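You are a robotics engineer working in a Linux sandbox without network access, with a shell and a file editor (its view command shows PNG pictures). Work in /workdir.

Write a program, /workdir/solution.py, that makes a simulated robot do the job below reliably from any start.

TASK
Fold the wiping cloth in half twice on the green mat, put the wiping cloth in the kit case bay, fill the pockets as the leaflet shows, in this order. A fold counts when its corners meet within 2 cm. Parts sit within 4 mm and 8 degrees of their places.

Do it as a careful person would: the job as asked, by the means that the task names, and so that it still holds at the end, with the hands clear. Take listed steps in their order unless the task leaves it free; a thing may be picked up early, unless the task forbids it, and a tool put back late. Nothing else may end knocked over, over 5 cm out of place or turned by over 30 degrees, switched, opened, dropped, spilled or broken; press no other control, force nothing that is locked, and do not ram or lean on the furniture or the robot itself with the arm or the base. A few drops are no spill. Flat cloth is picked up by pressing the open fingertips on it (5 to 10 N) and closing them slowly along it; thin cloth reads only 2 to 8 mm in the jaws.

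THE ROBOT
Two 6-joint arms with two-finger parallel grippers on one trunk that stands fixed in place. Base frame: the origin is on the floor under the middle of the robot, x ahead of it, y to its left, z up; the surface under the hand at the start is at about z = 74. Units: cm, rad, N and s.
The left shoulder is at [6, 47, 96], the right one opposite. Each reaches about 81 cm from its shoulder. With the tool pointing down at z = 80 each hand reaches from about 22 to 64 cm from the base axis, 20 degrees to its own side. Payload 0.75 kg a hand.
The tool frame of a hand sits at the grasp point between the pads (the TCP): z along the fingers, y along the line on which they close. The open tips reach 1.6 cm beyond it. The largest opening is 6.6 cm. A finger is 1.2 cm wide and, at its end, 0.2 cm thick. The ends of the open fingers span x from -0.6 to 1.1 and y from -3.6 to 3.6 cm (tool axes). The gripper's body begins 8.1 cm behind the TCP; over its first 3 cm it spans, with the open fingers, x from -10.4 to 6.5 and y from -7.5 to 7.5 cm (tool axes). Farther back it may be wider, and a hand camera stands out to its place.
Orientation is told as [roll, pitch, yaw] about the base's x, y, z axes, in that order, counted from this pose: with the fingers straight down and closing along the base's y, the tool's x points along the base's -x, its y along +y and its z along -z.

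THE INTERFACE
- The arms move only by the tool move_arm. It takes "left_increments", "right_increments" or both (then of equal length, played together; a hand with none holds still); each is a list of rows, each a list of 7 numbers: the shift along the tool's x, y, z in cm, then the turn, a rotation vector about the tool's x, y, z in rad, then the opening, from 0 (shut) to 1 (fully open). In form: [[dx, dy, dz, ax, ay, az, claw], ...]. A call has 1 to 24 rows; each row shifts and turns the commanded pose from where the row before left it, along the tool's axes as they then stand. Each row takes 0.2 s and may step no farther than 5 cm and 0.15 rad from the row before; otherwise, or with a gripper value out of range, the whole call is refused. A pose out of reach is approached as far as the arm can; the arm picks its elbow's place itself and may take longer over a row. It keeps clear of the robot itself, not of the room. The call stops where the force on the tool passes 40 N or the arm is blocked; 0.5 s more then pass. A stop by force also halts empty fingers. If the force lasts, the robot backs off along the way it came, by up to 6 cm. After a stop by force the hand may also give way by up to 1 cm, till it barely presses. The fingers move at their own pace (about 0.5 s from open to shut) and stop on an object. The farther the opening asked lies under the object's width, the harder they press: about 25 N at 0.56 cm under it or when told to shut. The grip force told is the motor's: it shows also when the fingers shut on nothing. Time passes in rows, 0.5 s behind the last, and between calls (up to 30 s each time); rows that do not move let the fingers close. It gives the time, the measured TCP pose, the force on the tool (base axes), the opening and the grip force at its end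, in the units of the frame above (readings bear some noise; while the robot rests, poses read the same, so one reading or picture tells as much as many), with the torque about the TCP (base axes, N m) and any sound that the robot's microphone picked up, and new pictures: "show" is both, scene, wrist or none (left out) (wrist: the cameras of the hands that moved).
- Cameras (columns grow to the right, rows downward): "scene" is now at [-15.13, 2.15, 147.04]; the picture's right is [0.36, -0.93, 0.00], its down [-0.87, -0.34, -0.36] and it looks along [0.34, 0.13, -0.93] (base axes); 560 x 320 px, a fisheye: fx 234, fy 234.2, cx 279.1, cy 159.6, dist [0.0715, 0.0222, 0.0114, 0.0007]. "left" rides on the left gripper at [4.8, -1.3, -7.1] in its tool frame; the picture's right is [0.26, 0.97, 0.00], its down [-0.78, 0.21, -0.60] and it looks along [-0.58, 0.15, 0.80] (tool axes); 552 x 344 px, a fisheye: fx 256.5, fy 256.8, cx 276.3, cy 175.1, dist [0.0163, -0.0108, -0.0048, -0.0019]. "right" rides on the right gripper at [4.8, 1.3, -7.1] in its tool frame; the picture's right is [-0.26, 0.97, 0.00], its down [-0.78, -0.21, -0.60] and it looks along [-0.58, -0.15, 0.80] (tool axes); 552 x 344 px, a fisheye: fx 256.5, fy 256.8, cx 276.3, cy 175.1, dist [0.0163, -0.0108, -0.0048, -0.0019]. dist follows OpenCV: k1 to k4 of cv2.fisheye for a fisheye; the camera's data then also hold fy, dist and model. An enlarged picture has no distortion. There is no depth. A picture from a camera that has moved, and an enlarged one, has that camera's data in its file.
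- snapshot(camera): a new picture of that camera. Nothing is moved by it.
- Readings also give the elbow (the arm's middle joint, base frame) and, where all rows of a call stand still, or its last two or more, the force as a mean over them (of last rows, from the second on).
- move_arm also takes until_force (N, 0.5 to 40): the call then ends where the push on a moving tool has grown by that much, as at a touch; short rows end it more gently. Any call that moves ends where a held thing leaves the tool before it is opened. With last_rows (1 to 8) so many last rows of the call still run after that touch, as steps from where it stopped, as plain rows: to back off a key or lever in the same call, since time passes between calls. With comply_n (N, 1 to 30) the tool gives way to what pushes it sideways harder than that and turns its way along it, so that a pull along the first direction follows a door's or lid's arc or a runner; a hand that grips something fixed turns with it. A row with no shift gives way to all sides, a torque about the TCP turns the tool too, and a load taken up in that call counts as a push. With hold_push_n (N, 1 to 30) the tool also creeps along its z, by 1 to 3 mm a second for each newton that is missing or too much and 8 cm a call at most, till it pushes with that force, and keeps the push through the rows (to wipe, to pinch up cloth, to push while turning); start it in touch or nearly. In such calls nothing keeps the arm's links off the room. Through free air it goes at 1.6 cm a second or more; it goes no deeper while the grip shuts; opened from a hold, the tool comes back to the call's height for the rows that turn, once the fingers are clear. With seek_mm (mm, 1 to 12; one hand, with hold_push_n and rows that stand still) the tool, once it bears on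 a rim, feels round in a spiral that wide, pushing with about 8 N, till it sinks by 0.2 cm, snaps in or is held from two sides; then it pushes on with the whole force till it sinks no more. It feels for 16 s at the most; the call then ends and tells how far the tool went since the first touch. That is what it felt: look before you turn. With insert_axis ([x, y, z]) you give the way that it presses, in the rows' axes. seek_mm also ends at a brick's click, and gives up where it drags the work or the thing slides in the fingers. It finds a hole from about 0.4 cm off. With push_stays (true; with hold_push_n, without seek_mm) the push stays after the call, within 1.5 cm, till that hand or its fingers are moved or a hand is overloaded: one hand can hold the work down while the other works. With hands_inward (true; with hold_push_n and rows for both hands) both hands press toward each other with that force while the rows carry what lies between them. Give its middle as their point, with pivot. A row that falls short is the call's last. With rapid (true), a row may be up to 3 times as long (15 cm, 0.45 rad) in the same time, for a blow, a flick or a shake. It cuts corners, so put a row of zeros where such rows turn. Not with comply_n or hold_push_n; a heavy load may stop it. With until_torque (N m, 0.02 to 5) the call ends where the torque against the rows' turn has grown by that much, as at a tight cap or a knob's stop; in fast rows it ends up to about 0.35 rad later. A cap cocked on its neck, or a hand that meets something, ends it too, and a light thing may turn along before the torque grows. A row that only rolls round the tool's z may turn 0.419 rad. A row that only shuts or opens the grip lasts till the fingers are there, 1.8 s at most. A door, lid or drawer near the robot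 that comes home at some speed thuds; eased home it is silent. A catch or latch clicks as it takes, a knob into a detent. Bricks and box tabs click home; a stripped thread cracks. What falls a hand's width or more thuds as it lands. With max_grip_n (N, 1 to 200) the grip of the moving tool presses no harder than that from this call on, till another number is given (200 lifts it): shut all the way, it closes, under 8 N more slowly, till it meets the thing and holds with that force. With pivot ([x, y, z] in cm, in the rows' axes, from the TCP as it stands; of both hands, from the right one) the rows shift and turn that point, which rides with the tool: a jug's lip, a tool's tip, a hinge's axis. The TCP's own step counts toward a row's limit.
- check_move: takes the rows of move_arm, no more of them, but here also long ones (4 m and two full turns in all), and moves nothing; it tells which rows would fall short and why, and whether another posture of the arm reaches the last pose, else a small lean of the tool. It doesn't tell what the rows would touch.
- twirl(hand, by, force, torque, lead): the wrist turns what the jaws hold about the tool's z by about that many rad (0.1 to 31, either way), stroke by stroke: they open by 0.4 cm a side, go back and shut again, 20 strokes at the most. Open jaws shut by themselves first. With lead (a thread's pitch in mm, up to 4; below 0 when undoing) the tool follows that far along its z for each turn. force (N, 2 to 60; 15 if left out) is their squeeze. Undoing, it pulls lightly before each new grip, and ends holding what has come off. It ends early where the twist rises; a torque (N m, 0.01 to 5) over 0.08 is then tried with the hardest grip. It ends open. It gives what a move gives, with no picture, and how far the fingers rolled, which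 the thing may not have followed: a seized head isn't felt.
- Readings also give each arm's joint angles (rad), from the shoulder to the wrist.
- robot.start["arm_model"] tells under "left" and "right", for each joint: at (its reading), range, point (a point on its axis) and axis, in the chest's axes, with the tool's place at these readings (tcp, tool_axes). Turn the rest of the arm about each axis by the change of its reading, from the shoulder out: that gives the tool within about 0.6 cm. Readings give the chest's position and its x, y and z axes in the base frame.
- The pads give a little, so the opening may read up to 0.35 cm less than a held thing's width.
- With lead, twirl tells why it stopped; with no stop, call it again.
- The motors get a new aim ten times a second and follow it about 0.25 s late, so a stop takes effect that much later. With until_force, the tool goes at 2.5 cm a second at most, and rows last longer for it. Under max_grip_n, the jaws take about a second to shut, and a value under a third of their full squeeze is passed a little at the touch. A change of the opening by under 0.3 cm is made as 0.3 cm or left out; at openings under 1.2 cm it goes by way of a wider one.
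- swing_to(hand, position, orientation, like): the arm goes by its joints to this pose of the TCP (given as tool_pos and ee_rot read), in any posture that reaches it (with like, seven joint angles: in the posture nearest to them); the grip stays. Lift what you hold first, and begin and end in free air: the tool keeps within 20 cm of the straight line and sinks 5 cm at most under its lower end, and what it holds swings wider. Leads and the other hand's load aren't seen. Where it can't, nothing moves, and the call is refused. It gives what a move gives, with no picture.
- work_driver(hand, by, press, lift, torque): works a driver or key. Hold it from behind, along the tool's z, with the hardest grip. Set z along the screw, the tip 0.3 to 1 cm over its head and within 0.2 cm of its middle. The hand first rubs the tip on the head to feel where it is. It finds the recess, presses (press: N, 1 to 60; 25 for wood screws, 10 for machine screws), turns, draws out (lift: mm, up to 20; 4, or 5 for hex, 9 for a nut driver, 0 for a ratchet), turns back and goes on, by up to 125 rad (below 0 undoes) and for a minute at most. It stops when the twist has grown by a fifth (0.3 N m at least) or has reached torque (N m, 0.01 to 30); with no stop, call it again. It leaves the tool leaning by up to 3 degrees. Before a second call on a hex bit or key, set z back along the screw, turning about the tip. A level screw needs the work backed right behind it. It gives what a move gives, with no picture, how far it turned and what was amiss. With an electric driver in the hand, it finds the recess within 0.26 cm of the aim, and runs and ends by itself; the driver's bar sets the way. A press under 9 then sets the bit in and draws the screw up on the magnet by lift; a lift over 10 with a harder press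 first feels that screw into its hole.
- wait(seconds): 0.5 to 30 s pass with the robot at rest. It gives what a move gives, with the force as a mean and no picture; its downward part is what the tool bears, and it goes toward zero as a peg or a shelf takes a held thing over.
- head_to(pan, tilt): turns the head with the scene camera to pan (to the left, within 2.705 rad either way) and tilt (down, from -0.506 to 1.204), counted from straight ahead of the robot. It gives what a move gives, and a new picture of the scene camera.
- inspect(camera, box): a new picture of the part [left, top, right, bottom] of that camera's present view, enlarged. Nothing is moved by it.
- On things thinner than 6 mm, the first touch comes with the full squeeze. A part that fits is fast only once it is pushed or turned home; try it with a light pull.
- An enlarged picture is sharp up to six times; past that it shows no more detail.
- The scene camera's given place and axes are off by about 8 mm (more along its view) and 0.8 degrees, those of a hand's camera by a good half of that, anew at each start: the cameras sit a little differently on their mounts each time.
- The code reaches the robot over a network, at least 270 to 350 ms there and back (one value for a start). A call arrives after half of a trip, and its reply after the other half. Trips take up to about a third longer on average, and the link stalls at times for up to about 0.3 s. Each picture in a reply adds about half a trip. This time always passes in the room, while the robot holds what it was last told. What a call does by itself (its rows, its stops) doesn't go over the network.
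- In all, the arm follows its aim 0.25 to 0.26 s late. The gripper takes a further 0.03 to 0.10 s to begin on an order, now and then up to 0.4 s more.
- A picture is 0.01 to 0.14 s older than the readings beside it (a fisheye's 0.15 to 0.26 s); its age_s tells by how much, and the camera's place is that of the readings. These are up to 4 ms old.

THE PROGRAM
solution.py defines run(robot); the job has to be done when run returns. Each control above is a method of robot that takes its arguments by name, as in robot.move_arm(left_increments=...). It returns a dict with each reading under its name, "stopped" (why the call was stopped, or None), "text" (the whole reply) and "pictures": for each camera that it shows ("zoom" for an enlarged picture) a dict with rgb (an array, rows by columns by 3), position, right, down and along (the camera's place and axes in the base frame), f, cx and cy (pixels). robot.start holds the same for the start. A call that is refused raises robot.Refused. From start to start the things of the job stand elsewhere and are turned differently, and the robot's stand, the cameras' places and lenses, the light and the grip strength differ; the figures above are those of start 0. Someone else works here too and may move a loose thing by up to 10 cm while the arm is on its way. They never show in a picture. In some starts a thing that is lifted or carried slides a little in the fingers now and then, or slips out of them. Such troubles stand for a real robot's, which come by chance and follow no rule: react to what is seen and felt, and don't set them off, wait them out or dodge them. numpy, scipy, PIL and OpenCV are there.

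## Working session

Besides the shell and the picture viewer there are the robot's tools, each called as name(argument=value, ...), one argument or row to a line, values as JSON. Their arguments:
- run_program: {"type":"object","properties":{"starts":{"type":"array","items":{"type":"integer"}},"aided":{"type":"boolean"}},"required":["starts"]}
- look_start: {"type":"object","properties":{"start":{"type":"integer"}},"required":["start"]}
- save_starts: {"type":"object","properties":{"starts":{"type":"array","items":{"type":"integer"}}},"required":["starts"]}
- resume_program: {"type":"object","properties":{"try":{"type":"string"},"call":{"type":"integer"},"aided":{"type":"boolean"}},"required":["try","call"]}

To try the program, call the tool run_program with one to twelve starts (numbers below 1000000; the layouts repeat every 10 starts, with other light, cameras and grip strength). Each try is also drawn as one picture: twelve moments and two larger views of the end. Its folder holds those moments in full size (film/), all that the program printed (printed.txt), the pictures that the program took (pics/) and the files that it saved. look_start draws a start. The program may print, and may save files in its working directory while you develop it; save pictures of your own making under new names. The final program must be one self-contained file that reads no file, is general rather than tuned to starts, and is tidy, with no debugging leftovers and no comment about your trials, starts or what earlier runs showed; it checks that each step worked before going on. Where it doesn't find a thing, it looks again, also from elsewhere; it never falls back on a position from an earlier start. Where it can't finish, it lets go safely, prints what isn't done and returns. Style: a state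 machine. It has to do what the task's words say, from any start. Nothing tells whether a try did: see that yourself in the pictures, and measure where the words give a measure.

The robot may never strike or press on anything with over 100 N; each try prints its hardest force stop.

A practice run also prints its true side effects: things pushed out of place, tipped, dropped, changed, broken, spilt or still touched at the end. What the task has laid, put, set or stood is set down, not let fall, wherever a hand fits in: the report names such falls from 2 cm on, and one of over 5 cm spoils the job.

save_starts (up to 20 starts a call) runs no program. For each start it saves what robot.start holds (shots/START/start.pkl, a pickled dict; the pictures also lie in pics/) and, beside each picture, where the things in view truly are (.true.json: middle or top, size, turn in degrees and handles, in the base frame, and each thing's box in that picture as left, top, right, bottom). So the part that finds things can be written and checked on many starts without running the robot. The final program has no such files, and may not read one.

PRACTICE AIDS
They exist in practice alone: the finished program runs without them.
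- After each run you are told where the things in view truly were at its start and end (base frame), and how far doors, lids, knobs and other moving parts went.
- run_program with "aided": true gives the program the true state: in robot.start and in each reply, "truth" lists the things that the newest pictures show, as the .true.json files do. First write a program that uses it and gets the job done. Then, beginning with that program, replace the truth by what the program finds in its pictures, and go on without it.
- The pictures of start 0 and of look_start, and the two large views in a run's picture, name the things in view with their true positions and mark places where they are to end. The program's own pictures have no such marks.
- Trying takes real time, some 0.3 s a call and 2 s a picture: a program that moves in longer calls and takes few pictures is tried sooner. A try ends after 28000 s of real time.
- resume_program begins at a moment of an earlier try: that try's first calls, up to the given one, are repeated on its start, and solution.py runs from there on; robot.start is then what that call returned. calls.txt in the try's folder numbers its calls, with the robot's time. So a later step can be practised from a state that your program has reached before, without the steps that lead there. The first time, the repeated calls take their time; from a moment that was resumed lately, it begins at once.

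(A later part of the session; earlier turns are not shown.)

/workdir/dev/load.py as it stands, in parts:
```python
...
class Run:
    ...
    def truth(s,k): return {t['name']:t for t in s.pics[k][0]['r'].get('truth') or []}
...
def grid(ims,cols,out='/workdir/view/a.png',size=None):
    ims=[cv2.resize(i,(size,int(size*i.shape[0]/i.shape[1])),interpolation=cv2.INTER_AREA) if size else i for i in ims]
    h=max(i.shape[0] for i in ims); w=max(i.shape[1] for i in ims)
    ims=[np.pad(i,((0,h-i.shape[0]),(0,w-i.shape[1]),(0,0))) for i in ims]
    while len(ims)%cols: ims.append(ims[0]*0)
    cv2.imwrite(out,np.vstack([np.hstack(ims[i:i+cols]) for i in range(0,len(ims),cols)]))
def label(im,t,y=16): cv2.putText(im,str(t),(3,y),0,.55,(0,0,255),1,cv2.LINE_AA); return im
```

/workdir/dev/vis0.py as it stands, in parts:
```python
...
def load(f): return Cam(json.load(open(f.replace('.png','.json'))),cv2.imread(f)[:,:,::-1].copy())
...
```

```bash
cd /workdir; cat src/70_moves.py
```

```text
# ---------------------------------------------------------------- finding parts and pockets

def silhouette(view, *bodies):
    """The pixels that these convex bodies cover, each given by its points."""
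    mask = np.zeros(view.rgb.shape[:2], np.uint8)
    for points in bodies:
        cv2.fillConvexPoly(mask, cv2.convexHull(view.project(points).astype(np.int32)), 1)
    return mask > 0


def find_parts(view, grid, parts, poses_at, known, blocks):
    """Looks for these parts on this patch of the table, beside the known (part, pose) pairs and outside the blocks.

    Sets the poses of those that it finds, and returns them."""
    matcher = Matcher(view, grid.mean((0, 1)), 0.15)
    candidates = [(score, part, pose) for part in parts for score, pose in spot_part(matcher, part, grid, poses_at)
                  if clearance(UP[None] * part.hold, pose, blocks) > 0 and not part.is_mistaken_at(pose)]
    found, taken = [], silhouette(view, *(placed(part.hull(), pose) for part, pose in known))
    for score, part, pose in sorted(candidates, key=lambda each: -each[0]):
        mask = silhouette(view, placed(part.hull(), pose))
        if score > 0.4 and part not in found and (mask & taken).sum() < 0.6 * mask.sum():
            part.pose = matcher.fit(part, pose, sliding(0.4, 0.2))[0]
            note('   found', part.name, poses_at.__name__, round(score, 2), part.pose.p) if len(parts) < 3 else 0  # dev
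            found.append(part)
            taken |= mask
    return found


def view_of(rig, grid, arm=None):
    """An enlarged picture of this patch of the table and of what stands on it."""
    corners = grid[[0, 0, -1, -1], [0, -1, 0, -1]]
    return rig.zoom(np.r_[corners, corners + UP * 10], arm)


def find_case(rig, case):
    """Finds the case with the scene camera: near the place where it last was, or else anywhere."""
    for pan, centre, span in ((-0.3, [46, -33], 52), (-0.6, [46, -38], 70)):
        centre = at(centre, TABLE)
        rig.aim_head(pan)
        view = rig.zoom(rectangle(centre + UP * 2, 0, span, span))
        if case.home and fit_case(view, case, [], True) > 0.6:
            return
        case.pose = raised(case.spot(view, centre), 0.1)
        if fit_case(view, case, [], True) > 0.45:
            return
    raise Trouble("the kit case is not in view")


def fit_case(view, case, covers, wide):
    """Fits the case's pose to the edges that its contents and these convex bodies leave in view.

    A wide view is searched first. Returns the share of the edges that agree."""
    pose, eye = case.pose, view.pose.p
    foam = placed(np.mean([part.pocket for part in case.parts], 0) + UP * case.FOAM, pose)
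    points, tangents = case.outline(seen_from(pose, eye), wide)
    world = placed(points, pose)
    matcher = Matcher(view, foam, 0.12 if wide else 0.04)
    covered, shown = matcher.pick(silhouette(view, *covers), world)
    shown &= ~covered
    for part, place in case.contents():
        shown &= ~part.hides(seen_from(place, world), seen_from(place, eye))
    if shown.sum() < 8:
        return 0.0
    points, tangents = points[shown], tangents[shown]
    if wide:
        shifts = shifts_within(2.4, 0.2)
        poses = [Pose(foam + rz(yaw) @ (pose.p - foam), rz(yaw) @ pose.R) for yaw in np.linspace(-0.12, 0.12, 9)]
        scores = np.array([matcher.edge_scores(placed(points[::2], each), tangents[::2] @ each.R.T, shifts)
                           for each in poses])
        turned, shifted = np.unravel_index(scores.argmax(), scores.shape)
        pose = Pose(poses[turned].p + shifts[shifted], poses[turned].R)
    case.pose, agreement = matcher.refine(lambda _: (points, tangents), pose, sliding(0.4, 0.01, 0 if wide else 0.15),
                                          (0.4, 0.2, 0.12) if wide else (0.4, 0.2, 0.1, 0.06))
    return agreement


def sight(rig, arm, part):
    """Measures a resting part's pose with the hand's camera."""
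    view = rig.zoom(np.concatenate(placed(part.hull(), part.pose) + shifts_within(2, 2)[:, None]), arm)
    middle = placed(UP * part.hold, part.pose)
    matcher = Matcher(view, middle, 0.08)
    turns = np.linspace(-0.3, 0.3, 7) if part.sides or not part.stands else [0.0]
    poses = [Pose(middle + rz(yaw) @ (part.pose.p - middle), rz(yaw) @ part.pose.R) for yaw in turns]
    score, pose = matcher.search(part, poses, shifts_within(2, 0.12))
    pose, agreement = matcher.fit(part, pose, sliding(0.5, 0.2, 0.3))
    mark(rig, 'sight', part, score, agreement, pose.p - part.pose.p)  # dev
    if score < 0.36 or agreement < 0.35:
        part.mistakes.append(part.pose)
        raise Trouble(f"the {part.name} is not where it was seen")
    part.pose = pose


def pose_in_hand(view, tool, part, held):
    """The part's pose in the tool's frame, as this picture from the hand's camera shows it."""
    matcher, coarse = Matcher(view, tool.p, 0.04), Matcher(view, tool.p, 0.1)

    def fitted(start):
        pose, agreement = matcher.refine(lambda now: part.outline(seen_from(now, view.pose.p)), start,
                                         np.diag([0.3, 0.3, 0.3, 0.05, 0.05, 0.05]), (0.4, 0.25, 0.12, 0.06))
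        return matcher.search(part, [pose], STILL[None])[0] + agreement / 2, pose

    score, pose = fitted(composed(tool, held))
    scores = [score]  # dev
    for angle, shift, good in ((0.24, 0.9, np.inf), (0.7, 2.2, 0.85)):
        if score < good:
            poses = [composed(Pose(tool.p, tool.R @ ry(each)), held) for each in np.linspace(-angle, angle, 11)]
            other = fitted(coarse.search(part, poses, shifts_within(shift, shift / 10, tool.R.T[::2]))[1])
            scores.append(other[0])  # dev
            if other[0] > score + 0.05:
                score, pose = other
    new = relative(tool, pose); note('   held', np.round(scores, 2), new.p, new.p - held.p, np.degrees(turn_of(new.R @ held.R.T)))  # dev
    return relative(tool, pose)


# ---------------------------------------------------------------- handling parts

def rest(rig, arm):
    """Takes the hand up and to its own side, out of the way of the other hand and of the scene camera."""
    rig.move({arm: arm.swing(arm.upright([26, 60 * arm.side, 102], 0.3 * arm.side))})


def inverted(pose):
    return relative(pose, Pose(STILL, np.eye(3)))


class Grasp:
    """A part in a hand, from the picking up to the letting go."""

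    def __init__(self, rig, transfer):
        self.rig, self.transfer, self.arm, self.part = rig, transfer, transfer.arm, transfer.part
        self.width = self.part.width(unit(at(transfer.grip.R[:, 1], 0)))
        self.held = None

    @property
    def pose(self):
        """Where the part is."""
        return composed(self.arm.pose, self.held)

    @property
    def holds(self):
        return self.held is not None and self.arm.opening == 0 and abs(self.arm.gap - self.width) < 0.6

    def move(self, path, step, still=1):
        self.rig.move({self.arm: path}, step, still)
        require(self.held is None or self.holds, f"the {self.part.name} slipped from the fingers")

    def tool_for(self, pose):
        return composed(pose, inverted(self.held))

    def look(self, also=()):
        """Measures how the part sits in the fingers. Returns the picture, which shows these points too."""
        view = self.rig.zoom(np.array([*placed(self.part.hull() * [1.7, 1.7, 1.2] - UP * 1.2, self.pose), *also]),
                             self.arm)
        mark(self.rig, 'held', self.part)  # dev
        self.held = pose_in_hand(view, self.arm.tool_in(view), self.part, self.held)
        keep(self.rig, held=self.held)  # dev
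        return view

    def take(self):
        rig, arm, part = self.rig, self.arm, self.part
        tool = lambda: composed(part.pose, self.transfer.grip)
        top = placed(part.hull(), part.pose)[:, 2].max()
        rig.move({arm: arm.swing(backed(tool(), SAFE_HEIGHT + 5)) + [backed(tool())]}, still=2,
                 opening=min(self.width + TAKING_ROOM, FULL_GAP))
        sight(rig, arm, part)
        self.move([backed(tool(), top + 2)], 2, still=2)
        if top + 3.5 < SAFE_HEIGHT:
            sight(rig, arm, part)
        self.move([backed(tool(), top + 0.3)], 1)
        self.move([tool()], 1)
        rig.settle({arm: tool()}, 0.25, 2)
        rig.grip([arm], [self.width + 0.6, 0, 0, 0], may_stop=True)
        held = relative(arm.pose, part.pose)
        self.held = Pose(held.p * [1, 0, 1], held.R)
        note('   gap', arm.gap, round(self.width, 2), (arm.pose.p - tool().p) @ tool().R)  # dev
        require(self.holds, f"the fingers missed the {part.name}")

    def carry(self):
        path = self.transfer.path
        self.move(path[:1], 1.5)
        self.rig.settle({self.arm: path[0]}, 1, 1)
        self.look()
        self.move(path[1:], 2.5, still=2)

    def put_back(self):
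        """Returns the part along its way to where it was taken."""
        path = self.transfer.path
        nearest = np.argmin([norm((pose.p - self.arm.pose.p)[:2]) for pose in path])
        self.move([raised(self.arm.pose, max(0, path[nearest].p[2] - self.arm.pose.p[2]))], 1.5)
        self.move(path[nearest::-1], 2.5)
        self.set_down(self.part.pose.p)

    def release(self, room):
        arm = self.arm
        opening = min(self.width + room, FULL_GAP)
        self.held = None
        self.rig.grip([arm], [min(self.width + 0.45, opening), opening, opening], may_stop=True)
        self.move([backed(arm.pose, max(SAFE_HEIGHT, arm.tip[2]))], 1.2, still=0)
        self.move([backed(arm.pose, max(SAFE_HEIGHT + 6, arm.tip[2]))], 4, still=0)

    def set_down(self, spot):
        """Lowers the part until it stands, or lies, at this spot, and lets go."""
        self.look()
        R = self.pose.R
        rest_axis = np.argmax(abs(R[2])) if self.part.sides or R[2, 2] > 0.7 else None
        up = unit(at(R[2], 0)) if rest_axis is None else np.eye(3)[rest_axis] * np.sign(R[2, rest_axis])
        R = turn(np.cross(R @ up, UP)) @ R
        goal = Pose(at(spot, TABLE - (self.part.hull() @ R[2]).min()), R)
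        for height, step in ((1.6, 1.5), (0.7, 0.5), (0.2, 0.3)):
            self.move([raised(self.tool_for(goal), height)], step)
        self.rig.grip([self.arm], [0.0] * 6, hold_push_n=2, **downward([self.arm]))
        note('   down', self.pose.p - goal.p, np.degrees(turn_of(self.pose.R @ R.T)))  # dev
        require(self.pose.p[2] < goal.p[2] + 1.0, f"the {self.part.name} does not come down on the mat")
        self.part.pose = Pose(at(self.pose.p, goal.p[2]), R)
        self.release(TAKING_ROOM)


class Insertion:
    """Brings a held part into its pocket, by the hand's camera and then by feel."""

    def __init__(self, grasp, case):
        self.grasp, self.case, self.rig, self.arm, self.part = grasp, case, grasp.rig, grasp.arm, grasp.part
        yaw = heading(relative(case.pose, grasp.pose).R[:, 0])
        self.yaw = np.round(yaw / np.pi) * np.pi if self.part.sides else yaw

    @property
    def mouth(self):
        return self.case.mouth(self.part)

    @property
    def height(self):
        """How far the part's foot is above the foam."""
        return (self.grasp.pose.p - self.mouth)[2]

    def find_pocket(self, view, wide):
        """Fits the case to what the hand leaves of it in this view. Returns the share of the edges that agree."""
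        hand = [placed(self.part.hull() * [1.08, 1.08, 1], self.grasp.held),
                *(finger[finger[:, 2] > -6] for finger in finger_points(self.grasp.width))]
        covers = [placed(body, self.arm.tool_in(view)) for body in hand]
        before = self.mouth  # dev
        agreement = fit_case(view, self.case, covers, wide)
        keep(self.rig, held=self.grasp.held, case=self.case.pose); mark(self.rig, 'pocket', self.part, agreement, self.mouth - before, 'miss', self.grasp.pose.p - self.mouth)  # dev
        return agreement

    def look(self):
        """Measures the part and the pocket from close by. A view that shows too little leaves the pocket as it was."""
        before = self.case.pose
        view = self.grasp.look(rectangle(self.mouth, heading(before.R[:, 0]), 13, 13))
        if self.find_pocket(view, False) < 0.5:
            self.case.pose = before

    def hover(self, height, aside, step):
        """Holds the part upright over its pocket. Coming from one side keeps the joints' friction the same."""
        foot = self.mouth + UP * height + left_of(toward(self.arm.bearing(self.mouth))) * aside
        self.grasp.move([self.grasp.tool_for(Pose(foot, self.case.pose.R @ rz(self.yaw)))], step, still=2)

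    def miss(self):
        return at(self.mouth - toward(self.arm.bearing(self.mouth)) * 0.05 - self.grasp.pose.p, 0)

    def centre(self, height, step=0.4):
        pose = self.arm.pose
        self.grasp.move([Pose(pose.p + self.miss() + UP * (height - self.height), pose.R)], step, still=2)
        note('   centre', height, -self.miss(), round(self.height, 2))  # dev

    def push(self, force, rows, **options):
        self.rig.grip([self.arm], [0.0] * rows, hold_push_n=force, may_stop=True, **downward([self.arm]), **options)
        note('   push', force, options, -self.miss(), round(self.height, 2), self.arm.force)  # dev

    def enter(self):
        """Finds the pocket from above and sets the part's foot into its mouth."""
        require(self.find_pocket(self.rig.snapshot(self.arm), True) > 0.3,
                f"the pocket of the {self.part.name} is not in view")
        self.hover(4.5, 1.0, 1.5)
        self.hover(2.2, 0.35, 0.8)
        self.look()
        self.hover(1.4, 0.12, 0.5)
        self.centre(0.9)
        self.centre(0.6)
        self.look()
        for height in (0.45, 0.35, 0.25, 0.15):
            self.centre(height)
            if norm(self.miss()) < 0.05:
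                break
        self.centre(-0.8, 0.25)
        if self.height > -0.45:
            self.push(3, 5)
        if self.height > -0.6:
            self.push(6, 4, seek_mm=4)

    def sink(self):
        """Pushes the part down, and rights it where it is wedged. True if it reaches the pocket's floor."""
        for _ in range(3):
            for _ in range(4):
                before = self.height
                self.push(5, 8)
                if self.height > before - 0.1 or self.height < 0.15 - self.case.DEPTH:
                    break
            self.grasp.look()
            note('   in', -self.miss(), round(self.height, 2))  # dev
            if self.height > -0.5:
                return False
            self.case.pose = Pose(self.case.pose.p - self.miss(), self.case.pose.R)
            if self.height < 0.7 - self.case.DEPTH:
                return True
            for _ in range(2):
                self.hover(self.height + 0.1, 0, 0.3)
        return False

    def restore_case(self):
        """Draws the case back by the seated part, as far as the feeling round has dragged it from its place."""
        drift = at(self.mouth - placed(self.part.pocket, self.case.home), 0)
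        if norm(drift) > 1.0:
            pose = self.arm.pose
            self.grasp.move([Pose(pose.p - unit(drift) * min(norm(drift), 2.0), pose.R)], 0.3, still=2)
            self.case.pose = Pose(self.case.pose.p + at(self.arm.pose.p - pose.p, 0), self.case.pose.R)
            self.push(4, 5)
            note('   drift', drift, self.arm.pose.p - pose.p)  # dev

    def run(self):
        for _ in range(3):
            self.enter()
            if self.sink():
                self.restore_case()
                self.case.empty.remove(self.part)
                return self.grasp.release(LEAVING_ROOM)
            for height in (2.0, 5.0):
                self.grasp.move([raised(self.arm.pose, height - self.height)], 0.8, still=2)
        raise Trouble(f"the {self.part.name} does not go into its pocket")
```

```bash
cd /workdir; awk '/STATE seat_part.*dust cap/{f=1} f' runs/049_start464/log.txt | cut -c1-170 | head -50
```

```text
STATE seat_part 598 dust cap pot
## 603 sight7 0.87 0.91 [-0.64  0.07  0.22]
## 605 sight7 0.8 0.85 [ 0.03  0.01 -0.02]
   gap 3.35 3.5 [-0.01  0.12  0.13]
## 611 held7
   held [0.96 1.13] [-1.24 -0.01  4.48] [-1.26 -0.01 -0.09] [  3.61 -19.91  -0.36]
## 613 pocket7 0.59 [ 0.28 -0.22  0.  ] miss [1.65 0.87 5.05]
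## 616 held7
   held [1.18 1.21] [-1.32  0.    4.48] [-0.08  0.01  0.  ] [ 0.01 -0.9  -0.53]
## 616 pocket7 0.64 [ 0.28 -0.38 -0.01] miss [-0.33  0.93  2.44]
   centre 0.9 [ 0.07  0.01 -0.  ] 0.81
   centre 0.6 [ 0.04 -0.02 -0.  ] 0.62
## 620 held7
   held [1.26 1.25] [-1.28  0.    4.39] [ 0.04 -0.   -0.09] [-0.28 -0.06  1.18]
## 620 pocket7 0.0 [0. 0. 0.] miss [-0.   -0.06  0.72]
   centre 0.45 [ 0.04 -0.04 -0.  ] 0.43
   centre 0.35 [ 0.03 -0.06 -0.  ] 0.33
   centre 0.25 [ 0.01 -0.08 -0.  ] 0.27
   centre 0.15 [-0.03 -0.   -0.  ] 0.07
   centre -0.8 [-0.01  0.21 -0.  ] -0.06
   push 3 {} [-0.04  0.27 -0.  ] -0.06 [1.8 1.4 3.6]
   !! 627 move_arm stopped in row 4 (right hand): it sank and bears again, or is held from two sides; the commanded pose is now the measured one []
   push 6 {'seek_mm': 4} [-0.31  0.65 -0.  ] -1.11 [0.4 0.1 3.6]
   push 5 {} [-0.31  0.65 -0.  ] -1.12 [0.1 0.  7.9]
## 629 held7
   held [1.26 1.25] [-1.32 -0.01  4.37] [-0.03 -0.01 -0.02] [ 0.07 -0.22  0.24]
   in [-0.27  0.66 -0.  ] -1.11
   push 5 {} [ 0.01  0.04 -0.  ] -1.11 [2.9 0.9 8. ]
## 633 held7
   held [1.22 1.24] [-1.31  0.03  4.35] [ 0.    0.04 -0.02] [-1.23 -0.08  1.9 ]
   in [ 0.    0.08 -0.  ] -1.09
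   push 5 {} [-0.02  0.08 -0.  ] -1.05 [-2.  -1.4  7.1]
## 637 held7
   held [1.24 1.24] [-1.32  0.02  4.34] [-0.   -0.01 -0.01] [-1.05 -0.31  3.1 ]
   in [-0.01  0.07 -0.  ] -1.04
## 642 pocket7 0.52 [-1.43 -0.5   0.  ] miss [1.22 0.31 5.07]
## 645 held7
   held [1.15 1.12] [-1.35  0.    4.44] [-0.03 -0.02  0.1 ] [-0.05 -0.13  0.35]
## 645 pocket7 0.47 [ 0.2  -0.08  0.  ] miss [-0.26  0.72  3.25]
   centre 0.9 [-0.09 -0.03 -0.  ] 0.79
   centre 0.6 [-0.04 -0.03 -0.  ] 0.59
## 649 held7
   held [1.18 1.17] [-1.34  0.05  4.42] [ 0.01  0.05 -0.02] [-0.34 -0.04 -0.66]
## 649 pocket7 0.0 [0. 0. 0.] miss [-0.11 -0.02  0.62]
   centre 0.45 [ 0.   -0.01 -0.  ] 0.44
   centre -0.8 [ 0.31  0.05 -0.  ] -0.27
   push 3 {} [ 0.37  0.04 -0.  ] -0.3 [ 0.  -1.4  4.2]
   !! 653 move_arm stopped in row 4 (right hand): it sank and bears again, or is held from two sides; the commanded pose is now the measured one []
   push 6 {'seek_mm': 4} [ 0.2   0.59 -0.  ] -1.18 [0.1 0.  4.7]
   push 5 {} [ 0.22  0.59 -0.  ] -1.19 [-0.7  0.4  8.1]
```

```bash
cd /workdir; cat > dev/seq.py <<'E'
"seq.py out cols size run n0 n1 [every]: pictures of calls n0..n1 with the believed held part drawn"
exec(open('/workdir/dev/load.py').read())
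out,cols,size,name=sys.argv[1],int(sys.argv[2]),int(sys.argv[3]),sys.argv[4]; want=sys.argv[5:]
r=Run(name); ims=[]
def ok(n): return any((int(w.split('-')[0])<=n<=int(w.split('-')[-1])) for w in want)
for k,(e,c,p,f) in enumerate(r.pics):
    if ok(e['n']): ims.append(label(cv2.imread(f),'%d %s'%(e['n'],e['kw'].get('camera',e['name']))))
sq=[]
for i in ims:
    h,w=i.shape[:2]; s=size/max(h,w); sq.append(cv2.resize(i,(int(w*s),int(h*s)),interpolation=cv2.INTER_AREA))
grid(sq,cols,out)
E
python3 dev/seq.py view/a.png 4 400 049_start464 598-650; python3 - <<'E'
exec(open('/workdir/dev/load.py').read())
r=Run('049_start464')
for k,(e,c,p,f) in enumerate(r.pics):
    t=r.truth(k).get('dust cap pot')
    if t and 590<e['n']<700: print(e['n'],t['centre'],t.get('tilt'),t['yaw'],r.truth(k).get('kit case',{}).get('centre'))
E
```

```text
599 [33.5, -0.8, 76.5] 0 27.0 [39.7, -34.3, 76.0]
600 [33.5, -0.8, 76.5] 0 27.0 [39.7, -34.3, 76.0]
603 [33.5, -0.8, 76.5] 0 27.0 [39.7, -34.3, 76.0]
605 [33.5, -0.8, 76.5] 0 27.0 [39.7, -34.3, 76.0]
611 [33.9, -0.6, 83.4] 1 18.0 [39.7, -34.3, 76.0]
613 [31.8, -25.6, 84.9] 1 -19.0 [39.7, -34.3, 76.0]
616 [30.9, -25.7, 82.7] 21 -19.0 [39.7, -34.3, 76.0]
620 [31.2, -26.7, 80.9] 21 -20.0 [39.7, -34.3, 76.0]
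629 [30.9, -26.0, 79.1] 23 -20.0 [38.6, -34.2, 76.0]
633 [30.9, -26.0, 79.1] 23 -19.0 [38.6, -34.2, 76.0]
637 [30.9, -25.9, 79.2] 22 -16.0 [38.6, -34.2, 76.0]
642 [30.9, -26.1, 85.3] 25 -13.0 [38.5, -34.3, 76.0]
645 [29.4, -25.8, 83.5] 21 -12.0 [38.5, -34.3, 76.0]
649 [29.5, -26.5, 80.9] 24 -12.0 [38.5, -34.3, 76.0]
655 [29.7, -25.9, 79.2] 26 -12.0 [37.6, -34.0, 76.0]
659 [29.7, -25.9, 79.2] 25 -14.0 [37.6, -34.0, 76.0]
664 [29.8, -26.0, 79.2] 29 -9.0 [37.6, -34.0, 76.0]
669 [29.7, -26.4, 85.1] 31 -8.0 [37.6, -34.2, 76.0]
672 [28.2, -25.8, 83.4] 27 -6.0 [37.6, -34.2, 76.0]
676 [28.2, -26.5, 80.8] 31 -3.0 [37.6, -34.2, 76.0]
685 [28.5, -26.1, 79.2] 31 -2.0 [36.5, -33.9, 76.0]
690 [28.6, -26.1, 79.2] 35 0.0 [36.5, -33.9, 76.0]
694 [28.6, -26.1, 79.2] 35 -1.0 [36.5, -33.9, 76.0]
```

View /workdir/view/a.png

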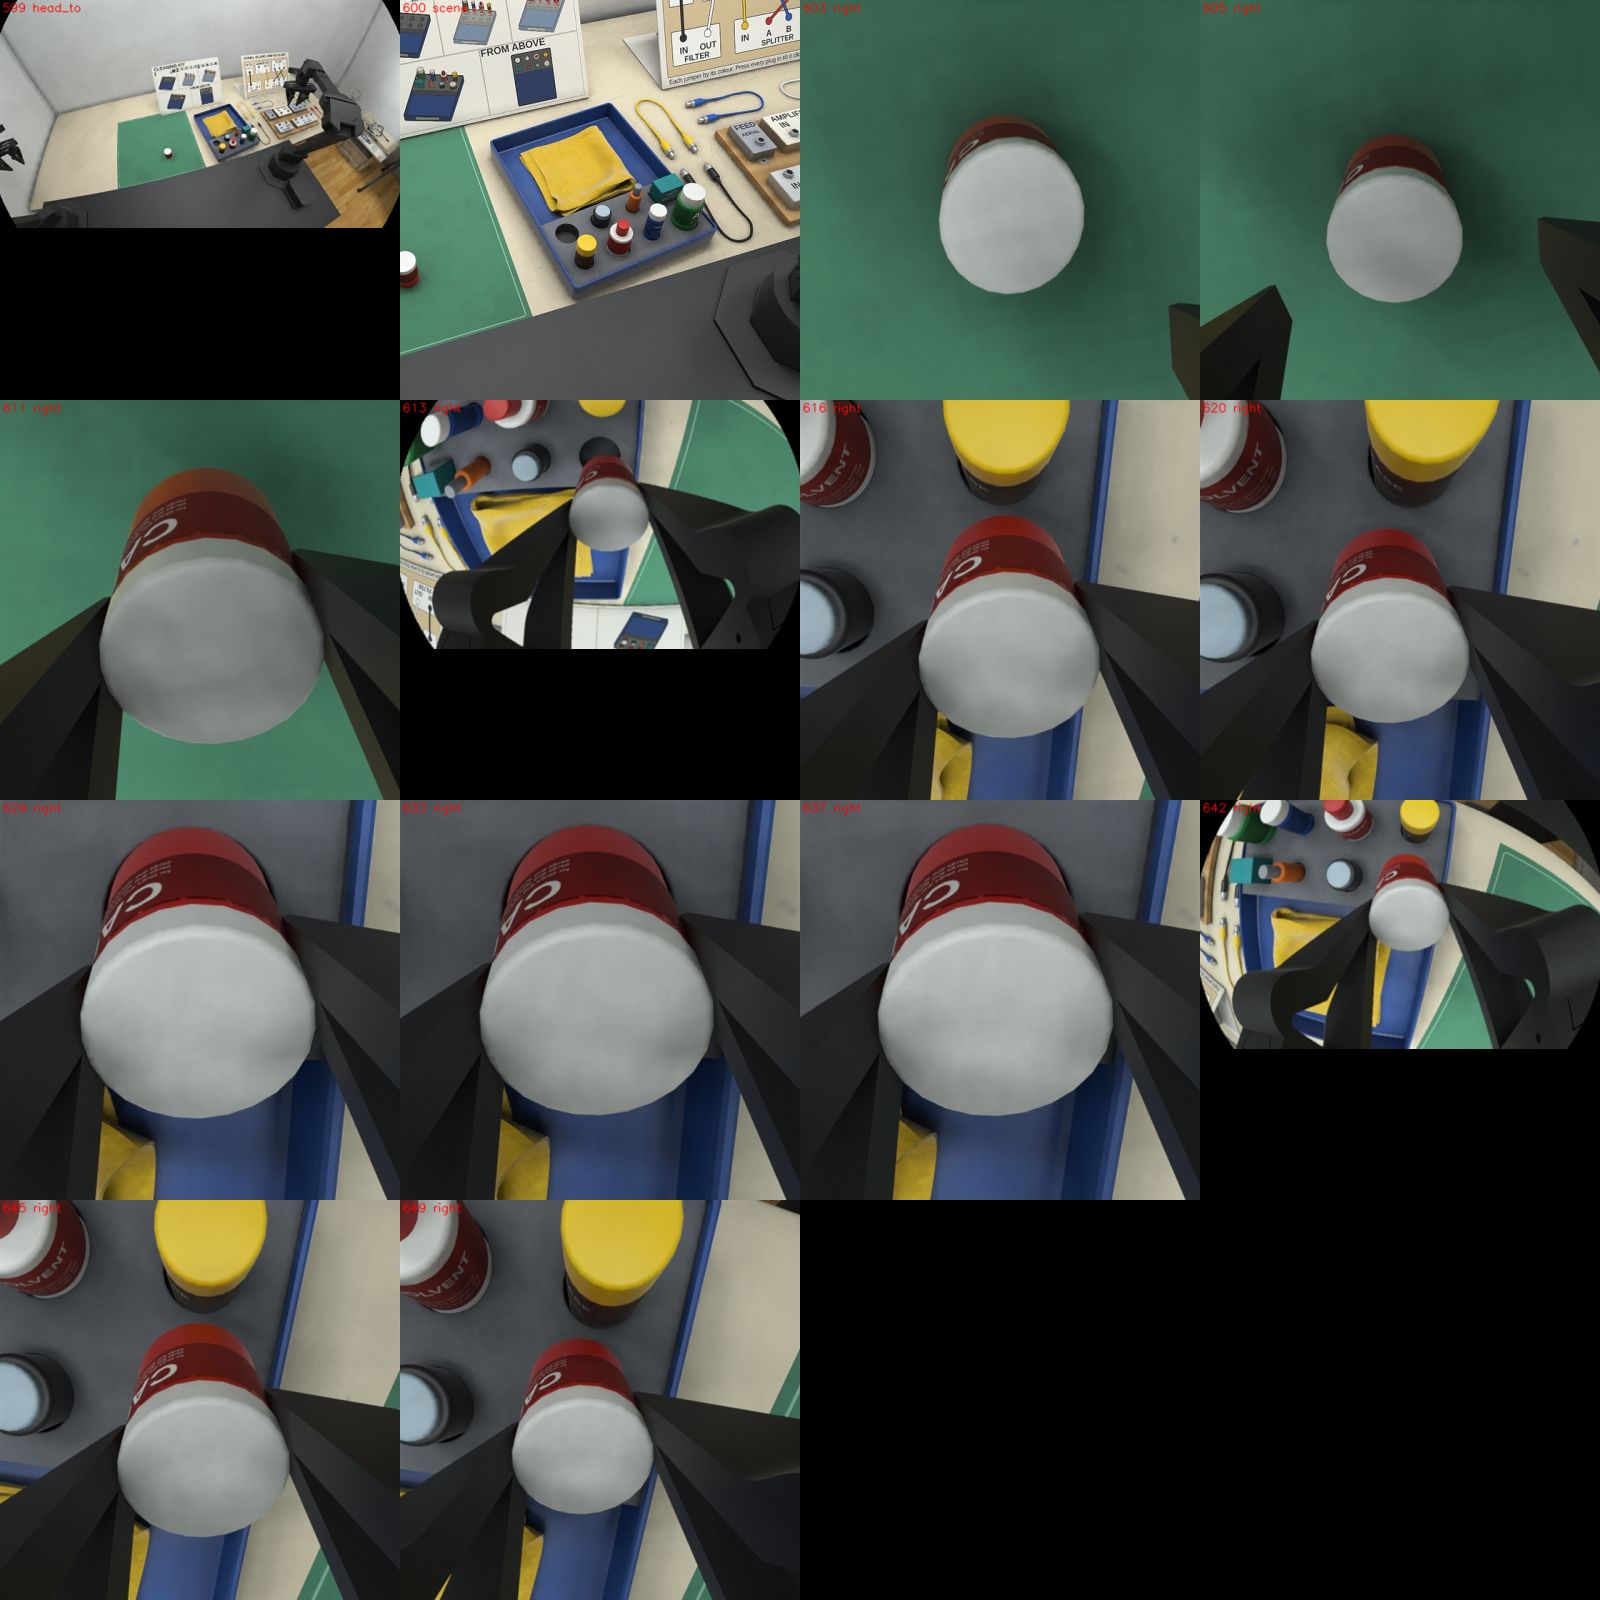

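```bash
cd /workdir; sed -n '/^class Part/,/^class Case/p' src/50_parts.py; sed -n '/^def kit_parts/,/^$/p' src/50_parts.py | head -40
```

```text
class Part:
    """A stack of round layers (top, radius, rounding of its upper rim, colour), or a box of one layer.

    Its frame has the origin in the middle of its foot and z along its axis."""

    def __init__(self, name, pocket, hold, key, layers, sides=None):
        self.name, self.pocket, self.hold = name, np.array([*pocket, 0]), hold
        self.key, self.layers, self.sides, self.height = key, layers, sides, layers[-1][0]
        if sides:
            self.section, along = polygon_edges(rectangle(STILL, 0, *sides), 12)
            self.normals = np.cross(along, UP)
        else:
            self.section = self.normals = np.array([toward(angle) for angle in np.arange(48) * np.pi / 24])
        self.radius = layers[0][1] * norm(self.section).max()
        self.pose, self.mistakes = None, []

    @property
    def stands(self):
        return self.pose.R[2, 2] > 0.9

    def is_mistaken_at(self, pose):
        """Whether two closer looks have not found the part where it seemed to be at this pose."""
        return sum(norm(placed(UP * self.hold, pose) - placed(UP * self.hold, other)) < 2
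                   and abs(pose.R[2, 2] - other.R[2, 2]) < 0.5 for other in self.mistakes) > 1

    def key_height(self):
        return next((low + layer[0]) / 2 for low, layer in self.spans() if layer[3] is self.key)

    def spans(self):
        return zip([0] + [layer[0] for layer in self.layers], self.layers)

    def width(self, direction):
        return np.ptp(self.section @ direction) * self.layers[0][1]

    def hull(self):
        """Points that enclose the part, in its frame."""
        return np.concatenate([self.section[::4] * self.layers[0][1] + UP * z for z in np.linspace(0, self.height, 5)])

    def hides(self, points, eye):
        """Which of these points of its own frame the part hides from the eye."""
        hidden = np.zeros(len(points), bool)
        for low, (top, radius, rounding, _) in self.spans():
            for z in np.linspace(low, top - rounding, 4):
                share = (z - points[:, 2]) / (eye[2] - points[:, 2])
                crossing = points + (eye - points) * share[:, None]
                inside = (crossing @ self.normals.T < radius * (self.section * self.normals).sum(1) - 0.06).all(1)
                hidden |= inside & (share > 1e-3) & (share < 1)
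        return hidden

    def outline(self, eye):
        """The edges that show from the eye, as points and tangents in the part's frame."""
        points, tangents = [], []

        def rim(ring, z, rounding, sign, shown):
            middle = ring - self.normals * rounding + UP * (z - sign * rounding)
            sight = unit(eye - middle)
            outward = unit(self.normals * abs(sight[:, 2:]) + sign * UP * abs((sight * self.normals).sum(1))[:, None])
            points.append((middle + outward * rounding)[shown])
            tangents.append(np.cross(UP, self.normals)[shown])

        for low, (top, radius, rounding, _) in self.spans():
            ring = self.section * radius
            facing = ((eye - ring) * self.normals).sum(1) > 0
            rim(ring, low, 0.0 if low else 0.08, -1, facing == (eye[2] > low))
            if rounding:
                rim(ring, top, rounding, 1, (facing != (eye[2] > top)) | bool(self.sides))
            for k in np.flatnonzero(facing != np.roll(facing, 1)):
                crease = np.linalg.lstsq(self.normals[[k - 1, k]], (ring * self.normals).sum(1)[[k - 1, k]], None)[0]
                heights = np.arange(low + 0.2, top - rounding, 0.35)
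                points.append(crease + heights[:, None] * UP)
                tangents.append(np.tile(UP, (len(heights), 1)))
        points, tangents = np.concatenate(points), np.concatenate(tangents)
        shown = ~self.hides(points, eye)
        return points[shown], tangents[shown]

    def surface(self, eye):
        """Points of the faces that show from the eye, with their colours and the share of the view that they fill."""
        points, colours, weights = [], [], []
        for low, (top, radius, _, colour) in self.spans():
            ring, normals = self.section[::3] * radius, self.normals[::3]
            heights = np.arange(low + 0.3, top, 0.7)
            faces = [(ring + UP * z, normals, 0.7 * norm(ring[1] - ring[0])) for z in heights]
            if top == self.height:
                faces += [(ring * share + UP * top, UP, share * norm(ring[1]) * 0.4 * norm(ring[1] - ring[0]))
                          for share in (0.4, 0.8)]
            for face, normal, area in faces:
                points.append(face)
                colours.append(np.tile(colour, (len(face), 1)))
                weights.append(area * np.clip((unit(eye - face) * normal).sum(1) - 0.25, 0, 1)
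                               * (0.4 if colour is PALE else 1))
        points, colours, weights = map(np.concatenate, (points, colours, weights))
        shown = (weights > 0) & ~self.hides(points, eye)
        return points[shown], colours[shown], weights[shown] / weights[shown].sum()


def kit_parts():
    """The parts in the order of the leaflet, with their pockets in the case's frame and the fingertips' height."""
    return [
        Part("air duster can", (-9.17, 12.6), 4.8, GREEN,
             [(3.32, 2.0, 0, GREEN), (7.1, 2.03, 0, GREEN), (7.7, 2.0, 0.25, GREEN), (9.6, 1.68, 0.15, PALE)]),
        Part("swab tube", (-2.96, 12.6), 4.8, BLUE,
             [(2.95, 1.2, 0, BLUE), (6.37, 1.23, 0, BLUE), (6.87, 1.2, 0, BLUE), (8.4, 1.24, 0.2, PALE)]),
        Part("solvent bottle", (3.06, 12.6), 4.0, RED,
             [(2.75, 1.7, 0, PALE), (5.85, 1.73, 0, RED), (6.4, 1.7, 0.25, PALE), (8.4, 0.9, 0.12, RED)]),
        Part("grease stick", (9.07, 12.6), 4.2, YELLOW,
             [(2.4, 1.35, 0, BROWN), (5.17, 1.38, 0, BROWN), (5.55, 1.35, 0, BROWN), (7.4, 1.39, 0.2, YELLOW)]),
        Part("wipes box", (-9.17, 7.18), 3.6, TEAL, [(5.8, 1.0, 0.08, TEAL)], (4.4, 2.8)),
        Part("ferrule cleaner", (-2.96, 7.18), 3.8, ORANGE, [(6.0, 1.0, 0.3, ORANGE), (8.0, 0.6, 0.12, GREY)]),
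        Part("eye loupe", (3.06, 7.18), 3.1, BLACK, [(4.8, 1.45, 0.3, BLACK), (5.1, 1.15, 0.08, GLASS)]),
        Part("dust cap pot", (9.07, 7.18), 3.1, RED,
             [(1.7, 1.75, 0, RED), (3.7, 1.78, 0, RED), (3.97, 1.75, 0, RED), (5.0, 1.79, 0.2, PALE)])]


def tone(rgb):
    """Two hues and a brightness, scaled by how much light and shade change them."""
    logs = np.log(np.asarray(rgb, np.float32) + 14)
    return np.stack([(logs[..., 0] - logs[..., 1]) / 0.28, (logs[..., 2] - logs[..., 1]) / 0.32,
                     logs.max(-1) / 0.55], -1)


def likeness(tones, colour):
    return np.exp(-((tones - tone(colour)) ** 2).sum(-1) / 2)


def placed(points, pose):
    return pose.p + points @ pose.R.T


def seen_from(pose, point):
    return (point - pose.p) @ pose.R


def relative(frame, pose):
    return Pose(seen_from(frame, pose.p), frame.R.T @ pose.R)


def composed(frame, pose):
    return Pose(placed(pose.p, frame), frame.R @ pose.R)


def shifts_within(reach, step, axes=(AHEAD, LEFT)):
    steps = np.arange(-round(reach / step), round(reach / step) + 1) * step
    return np.stack(np.meshgrid(*[steps] * len(axes)), -1).reshape(-1, len(axes)) @ np.array(axes)


class Matcher:
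    """Compares a picture with the looks of things at supposed poses."""

    def __init__(self, view, point, blur):
        self.view = view
        self.scale = norm(view.project(point + view.pose.R[:, 0] * 0.1) - view.project(point)) * 10
        self.roots = np.sqrt(cv2.GaussianBlur(view.rgb, (0, 0), 0.7))
        self.tones = tone(cv2.GaussianBlur(view.rgb, (0, 0), 1.0))
        sigma = max(1.0, blur * self.scale)
        soft = cv2.GaussianBlur(self.roots, (0, 0), sigma)
        self.slopes = np.stack(np.gradient(soft, axis=(1, 0)), -1) * sigma * 2.5

    def pick(self, image, points):
        pixels = np.rint(self.view.project(points)).astype(int)
        inside = ((pixels >= 0) & (pixels < image.shape[1::-1])).all(-1)
        pixels[~inside] = 0
        return image[pixels[..., 1], pixels[..., 0]], inside

    def normals(self, points, tangents):
        return unit(self.view.project(points + 0.02 * tangents) - self.view.project(points))[:, ::-1] * [1, -1]

    def edge_scores(self, points, tangents, shifts):
        """How well these edges show, from 0 to 1, under each shift."""
        normals = self.normals(points, tangents)
        slopes, inside = self.pick(self.slopes, points + shifts[:, None])
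        across = norm((slopes * normals[:, None]).sum(-1))
        along = norm((slopes * (normals[:, ::-1] * [1, -1])[:, None]).sum(-1))
        rise = np.maximum(across - 1.5 * along, 0)
        return np.where(inside, rise / (rise + 1.0), 0.3).mean(1)

    def search(self, part, poses, shifts):
        """The best score, from 0 to 1, and pose among these poses, each under all the shifts."""
        best = (0.0, poses[0])
        for pose in poses:
            eye = seen_from(pose, self.view.pose.p)
            points, colours, weights = part.surface(eye)
            tones, inside = self.pick(self.tones, placed(points, pose) + shifts[:, None])
            colour = np.where(inside, likeness(tones, colours), 0.3) @ weights
            likely = np.flatnonzero(colour >= 0.6 * colour.max())
            points, tangents = part.outline(eye)
            edges = self.edge_scores(placed(points, pose), tangents @ pose.R.T, shifts[likely])
            scores = np.sqrt(colour[likely] * edges)
            if scores.max() > best[0]:
                best = (scores.max(), Pose(pose.p + shifts[likely[scores.argmax()]], pose.R))
        return best

    def trace(self, points, tangents, reach):
        """The nearest clear edge across each model edge: its pixel, its normal and a weight that is 0 for none."""
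        pixels, normals = self.view.project(points), self.normals(points, tangents)
        span = max(2.0, reach * self.scale)
        offsets = np.arange(-span - 3, span + 3.1, 0.5)
        grid = (pixels[:, None] + normals[:, None] * offsets[:, None]).astype(np.float32)
        strips = cv2.remap(self.roots, grid[..., 0], grid[..., 1], cv2.INTER_LINEAR, borderMode=cv2.BORDER_REPLICATE)
        rise = norm(ndimage.gaussian_filter1d(strips, 2, axis=1, order=1)) * 7
        peaks = (rise == ndimage.maximum_filter1d(rise, 5, axis=1)) & (abs(offsets) <= span)
        best = np.argmax(peaks * np.sqrt(rise) * np.exp(-(offsets / span) ** 2), 1)
        before, peak, after = (rise[np.arange(len(points)), best + k] for k in (-1, 0, 1))
        offset = offsets[best] + 0.25 * (before - after) / np.minimum(before - 2 * peak + after, -1e-9)
        inside = ((pixels > 3) & (pixels < np.array(self.roots.shape[1::-1]) - 4)).all(1)
        return pixels + normals * offset[:, None], normals, np.clip(peak - 0.3, 0, 1) * inside * (best > 0)

    def refine(self, outline, pose, freedoms, reaches=(0.25, 0.12, 0.06)):
        """Fits a pose to the picture's edges. Returns it with the share of the outline that agrees.

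        outline(pose) gives points and tangents in the thing's frame. A freedom is a shift and a turn, as large as
        may be expected."""
        freedoms = np.array(freedoms, float)
        moved = lambda x: Pose(pose.p + x @ freedoms[:, :3], turn(x @ freedoms[:, 3:]) @ pose.R)
        unknowns = np.zeros(len(freedoms))
        for reach in reaches:
            now = moved(unknowns)
            points, tangents = outline(now)
            edges, normals, weights = self.trace(placed(points, now), tangents @ now.R.T, reach)
            misses = lambda x: ((self.view.project(placed(points, moved(x))) - edges) * normals).sum(1)
            slack = max(0.6, reach * self.scale / 4)
            soften = lambda miss: weights * np.sign(miss) * np.sqrt(np.log1p((miss / slack) ** 2))
            unknowns = least_squares(lambda x: np.r_[soften(misses(x)), x], unknowns, max_nfev=10).x
        return moved(unknowns), np.mean((weights > 0.1) & (abs(misses(unknowns)) < 2 * slack))

    def fit(self, part, pose, freedoms):
        return self.refine(lambda now: part.outline(seen_from(now, self.view.pose.p)), pose, freedoms)


def sliding(shift, spin, rise=0.0):
    """The freedoms of a thing that stands on a level face."""
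    return np.diag([shift, shift, rise, 0, 0, spin])[[0, 1, 2, 5]]


def standing(part, point):
    """The poses to try for a part that stands at this point."""
    return [Pose(at(point, TABLE), rz(yaw)) for yaw in np.arange(0, np.pi, np.pi / 14 if part.sides else np.pi)]


def laid(part, point, yaw, roll=0.0):
    """The pose of a part that lies with its key layer over this point and its top toward yaw."""
    R = rz(yaw) @ ry(np.pi / 2) @ rz(roll)
    return Pose(at(point, TABLE + part.width(R[2]) / 2) - R[:, 2] * part.key_height(), R)


def lying(part, point):
    """The poses to try for a part that lies at this point."""
    if part.sides:
        return [laid(part, point, yaw, roll) for yaw in np.arange(14) * np.pi / 14 for roll in (0, np.pi / 2)]
    return [laid(part, point, yaw) for yaw in np.arange(28) * np.pi / 14]


def spot_part(matcher, part, grid, poses_at):
    """The best few (score, pose) for a part, from the patches of its key colour within this level grid."""
    height = placed(UP * part.key_height(), poses_at(part, STILL)[0])[2] - TABLE
    tones, inside = matcher.pick(matcher.tones, grid + UP * height)
    step = norm(grid[1, 0] - grid[0, 0])
    alike = likeness(tones, part.key) * inside
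    patches = ndimage.gaussian_filter(alike, 0.8 / step) - ndimage.gaussian_filter(alike, 3.0 / step)
    peaks = np.argwhere((patches == ndimage.maximum_filter(patches, int(3 / step))) & (patches > 0.08))
    found = [matcher.search(part, poses_at(part, grid[i, j]), shifts_within(3, 0.3))
             for i, j in sorted(peaks, key=lambda peak: -patches[tuple(peak)])[:8]]
    return sorted(found, key=lambda each: -each[0])


# ---------------------------------------------------------------- the case

Bay = namedtuple("Bay", "centre entry to_edge to_wall")


class Case:
def kit_parts():
    """The parts in the order of the leaflet, with their pockets in the case's frame and the fingertips' height."""
    return [
        Part("air duster can", (-9.17, 12.6), 4.8, GREEN,
             [(3.32, 2.0, 0, GREEN), (7.1, 2.03, 0, GREEN), (7.7, 2.0, 0.25, GREEN), (9.6, 1.68, 0.15, PALE)]),
        Part("swab tube", (-2.96, 12.6), 4.8, BLUE,
             [(2.95, 1.2, 0, BLUE), (6.37, 1.23, 0, BLUE), (6.87, 1.2, 0, BLUE), (8.4, 1.24, 0.2, PALE)]),
        Part("solvent bottle", (3.06, 12.6), 4.0, RED,
             [(2.75, 1.7, 0, PALE), (5.85, 1.73, 0, RED), (6.4, 1.7, 0.25, PALE), (8.4, 0.9, 0.12, RED)]),
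        Part("grease stick", (9.07, 12.6), 4.2, YELLOW,
             [(2.4, 1.35, 0, BROWN), (5.17, 1.38, 0, BROWN), (5.55, 1.35, 0, BROWN), (7.4, 1.39, 0.2, YELLOW)]),
        Part("wipes box", (-9.17, 7.18), 3.6, TEAL, [(5.8, 1.0, 0.08, TEAL)], (4.4, 2.8)),
        Part("ferrule cleaner", (-2.96, 7.18), 3.8, ORANGE, [(6.0, 1.0, 0.3, ORANGE), (8.0, 0.6, 0.12, GREY)]),
        Part("eye loupe", (3.06, 7.18), 3.1, BLACK, [(4.8, 1.45, 0.3, BLACK), (5.1, 1.15, 0.08, GLASS)]),
        Part("dust cap pot", (9.07, 7.18), 3.1, RED,
             [(1.7, 1.75, 0, RED), (3.7, 1.78, 0, RED), (3.97, 1.75, 0, RED), (5.0, 1.79, 0.2, PALE)])]
```

```bash
cd /workdir; sed -n '/^class Matcher/,/^def /p' src/50_parts.py; grep -h -A1 'held7$' runs/049_*/log.txt runs/048_*/log.txt | grep '   held' | awk '{n=split($0,a,"[][]"); split(a[8],b," "); if (b[2]>6||b[2]<-6) print}' | cut -c1-120
```

```text
class Matcher:
    """Compares a picture with the looks of things at supposed poses."""

    def __init__(self, view, point, blur):
        self.view = view
        self.scale = norm(view.project(point + view.pose.R[:, 0] * 0.1) - view.project(point)) * 10
        self.roots = np.sqrt(cv2.GaussianBlur(view.rgb, (0, 0), 0.7))
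        self.tones = tone(cv2.GaussianBlur(view.rgb, (0, 0), 1.0))
        sigma = max(1.0, blur * self.scale)
        soft = cv2.GaussianBlur(self.roots, (0, 0), sigma)
        self.slopes = np.stack(np.gradient(soft, axis=(1, 0)), -1) * sigma * 2.5

    def pick(self, image, points):
        pixels = np.rint(self.view.project(points)).astype(int)
        inside = ((pixels >= 0) & (pixels < image.shape[1::-1])).all(-1)
        pixels[~inside] = 0
        return image[pixels[..., 1], pixels[..., 0]], inside

    def normals(self, points, tangents):
        return unit(self.view.project(points + 0.02 * tangents) - self.view.project(points))[:, ::-1] * [1, -1]

    def edge_scores(self, points, tangents, shifts):
        """How well these edges show, from 0 to 1, under each shift."""
        normals = self.normals(points, tangents)
        slopes, inside = self.pick(self.slopes, points + shifts[:, None])
        across = norm((slopes * normals[:, None]).sum(-1))
        along = norm((slopes * (normals[:, ::-1] * [1, -1])[:, None]).sum(-1))
        rise = np.maximum(across - 1.5 * along, 0)
        return np.where(inside, rise / (rise + 1.0), 0.3).mean(1)

    def search(self, part, poses, shifts):
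        """The best score, from 0 to 1, and pose among these poses, each under all the shifts."""
        best = (0.0, poses[0])
        for pose in poses:
            eye = seen_from(pose, self.view.pose.p)
            points, colours, weights = part.surface(eye)
            tones, inside = self.pick(self.tones, placed(points, pose) + shifts[:, None])
            colour = np.where(inside, likeness(tones, colours), 0.3) @ weights
            likely = np.flatnonzero(colour >= 0.6 * colour.max())
            points, tangents = part.outline(eye)
            edges = self.edge_scores(placed(points, pose), tangents @ pose.R.T, shifts[likely])
            scores = np.sqrt(colour[likely] * edges)
            if scores.max() > best[0]:
                best = (scores.max(), Pose(pose.p + shifts[likely[scores.argmax()]], pose.R))
        return best

    def trace(self, points, tangents, reach):
        """The nearest clear edge across each model edge: its pixel, its normal and a weight that is 0 for none."""
        pixels, normals = self.view.project(points), self.normals(points, tangents)
        span = max(2.0, reach * self.scale)
        offsets = np.arange(-span - 3, span + 3.1, 0.5)
        grid = (pixels[:, None] + normals[:, None] * offsets[:, None]).astype(np.float32)
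        strips = cv2.remap(self.roots, grid[..., 0], grid[..., 1], cv2.INTER_LINEAR, borderMode=cv2.BORDER_REPLICATE)
        rise = norm(ndimage.gaussian_filter1d(strips, 2, axis=1, order=1)) * 7
        peaks = (rise == ndimage.maximum_filter1d(rise, 5, axis=1)) & (abs(offsets) <= span)
        best = np.argmax(peaks * np.sqrt(rise) * np.exp(-(offsets / span) ** 2), 1)
        before, peak, after = (rise[np.arange(len(points)), best + k] for k in (-1, 0, 1))
        offset = offsets[best] + 0.25 * (before - after) / np.minimum(before - 2 * peak + after, -1e-9)
        inside = ((pixels > 3) & (pixels < np.array(self.roots.shape[1::-1]) - 4)).all(1)
        return pixels + normals * offset[:, None], normals, np.clip(peak - 0.3, 0, 1) * inside * (best > 0)

    def refine(self, outline, pose, freedoms, reaches=(0.25, 0.12, 0.06)):
        """Fits a pose to the picture's edges. Returns it with the share of the outline that agrees.

        outline(pose) gives points and tangents in the thing's frame. A freedom is a shift and a turn, as large as
        may be expected."""
        freedoms = np.array(freedoms, float)
        moved = lambda x: Pose(pose.p + x @ freedoms[:, :3], turn(x @ freedoms[:, 3:]) @ pose.R)
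        unknowns = np.zeros(len(freedoms))
        for reach in reaches:
            now = moved(unknowns)
            points, tangents = outline(now)
            edges, normals, weights = self.trace(placed(points, now), tangents @ now.R.T, reach)
            misses = lambda x: ((self.view.project(placed(points, moved(x))) - edges) * normals).sum(1)
            slack = max(0.6, reach * self.scale / 4)
            soften = lambda miss: weights * np.sign(miss) * np.sqrt(np.log1p((miss / slack) ** 2))
            unknowns = least_squares(lambda x: np.r_[soften(misses(x)), x], unknowns, max_nfev=10).x
        return moved(unknowns), np.mean((weights > 0.1) & (abs(misses(unknowns)) < 2 * slack))

    def fit(self, part, pose, freedoms):
        return self.refine(lambda now: part.outline(seen_from(now, self.view.pose.p)), pose, freedoms)


def sliding(shift, spin, rise=0.0):
   held [1.01 1.06] [-1.25  0.15  4.39] [-1.31  0.14 -0.28] [ -1.5  -18.2    0.55]
   held [1.04 1.16] [-1.34 -0.04  4.53] [-1.25  0.11 -0.22] [ -0.3  -16.78  -2.8 ]
   held [0.97 1.14] [-1.71  0.19  4.37] [-1.27  0.26 -0.37] [ -1.97 -17.4   -1.34]
   held [1.13 1.2 ] [-2.52  0.31  3.67] [-0.78  0.1  -0.72] [  0.42 -12.73  -3.19]
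   held [0.97 1.07] [-1.82  0.32  4.11] [0.72 0.05 0.53] [-0.73 13.66 -0.87]
   held [0.94 1.03] [-1.36  0.19  4.59] [-1.31  0.21 -0.16] [ -3.13 -17.74   2.15]
   held [1.11 1.22] [-1.34  0.01  4.57] [-1.46  0.04 -0.04] [ -0.1  -19.14  -1.37]
   held [0.96 1.13] [-1.24 -0.01  4.48] [-1.26 -0.01 -0.09] [  3.61 -19.91  -0.36]
   held [1.12 1.23] [-1.45 -0.26  4.17] [-1.32 -0.08 -0.58] [  1.6  -20.58  -2.45]
   held [0.79 0.93] [-1.01 -0.14  3.99] [-0.78  0.05 -0.79] [-1.56 -8.43 -1.49]
   held [0.93 1.12] [-2.27 -0.04  3.31] [-1.26  0.1  -0.69] [  0.29 -19.76  -3.51]
   held [0.89 1.23] [-1.37 -0.18  4.2 ] [-1.29 -0.2  -0.54] [  3.58 -22.74   0.14]
   held [1.2  1.18] [-0.45 -0.09  4.52] [-0.35 -0.13 -0.22] [ 2.2  -6.45 -0.31]
   held [0.73 0.63 0.84] [-2.92  0.12  6.49] [-4.73 -0.01  2.18] [ -0.16 -45.51   0.37]
   held [1.18 1.18] [1.22 0.09 4.48] [-0.4  -0.01  0.12] [ 0.76 -7.34  1.32]
   held [1.14 1.14] [1.41 0.09 4.61] [-0.36 -0.02  0.32] [  0.36 -11.2   -0.26]
   held [0.9  1.01] [-1.22  0.08  4.53] [-1.23 -0.07 -0.11] [  1.07 -16.29  -0.24]
   held [1.01 1.17] [-1.24 -0.09  4.25] [-0.9  -0.04 -0.51] [  1.38 -17.03  -2.75]
   held [0.8  0.86] [-1.68 -0.03  4.37] [-1.31  0.12 -0.25] [ -1.48 -18.17   1.9 ]
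```

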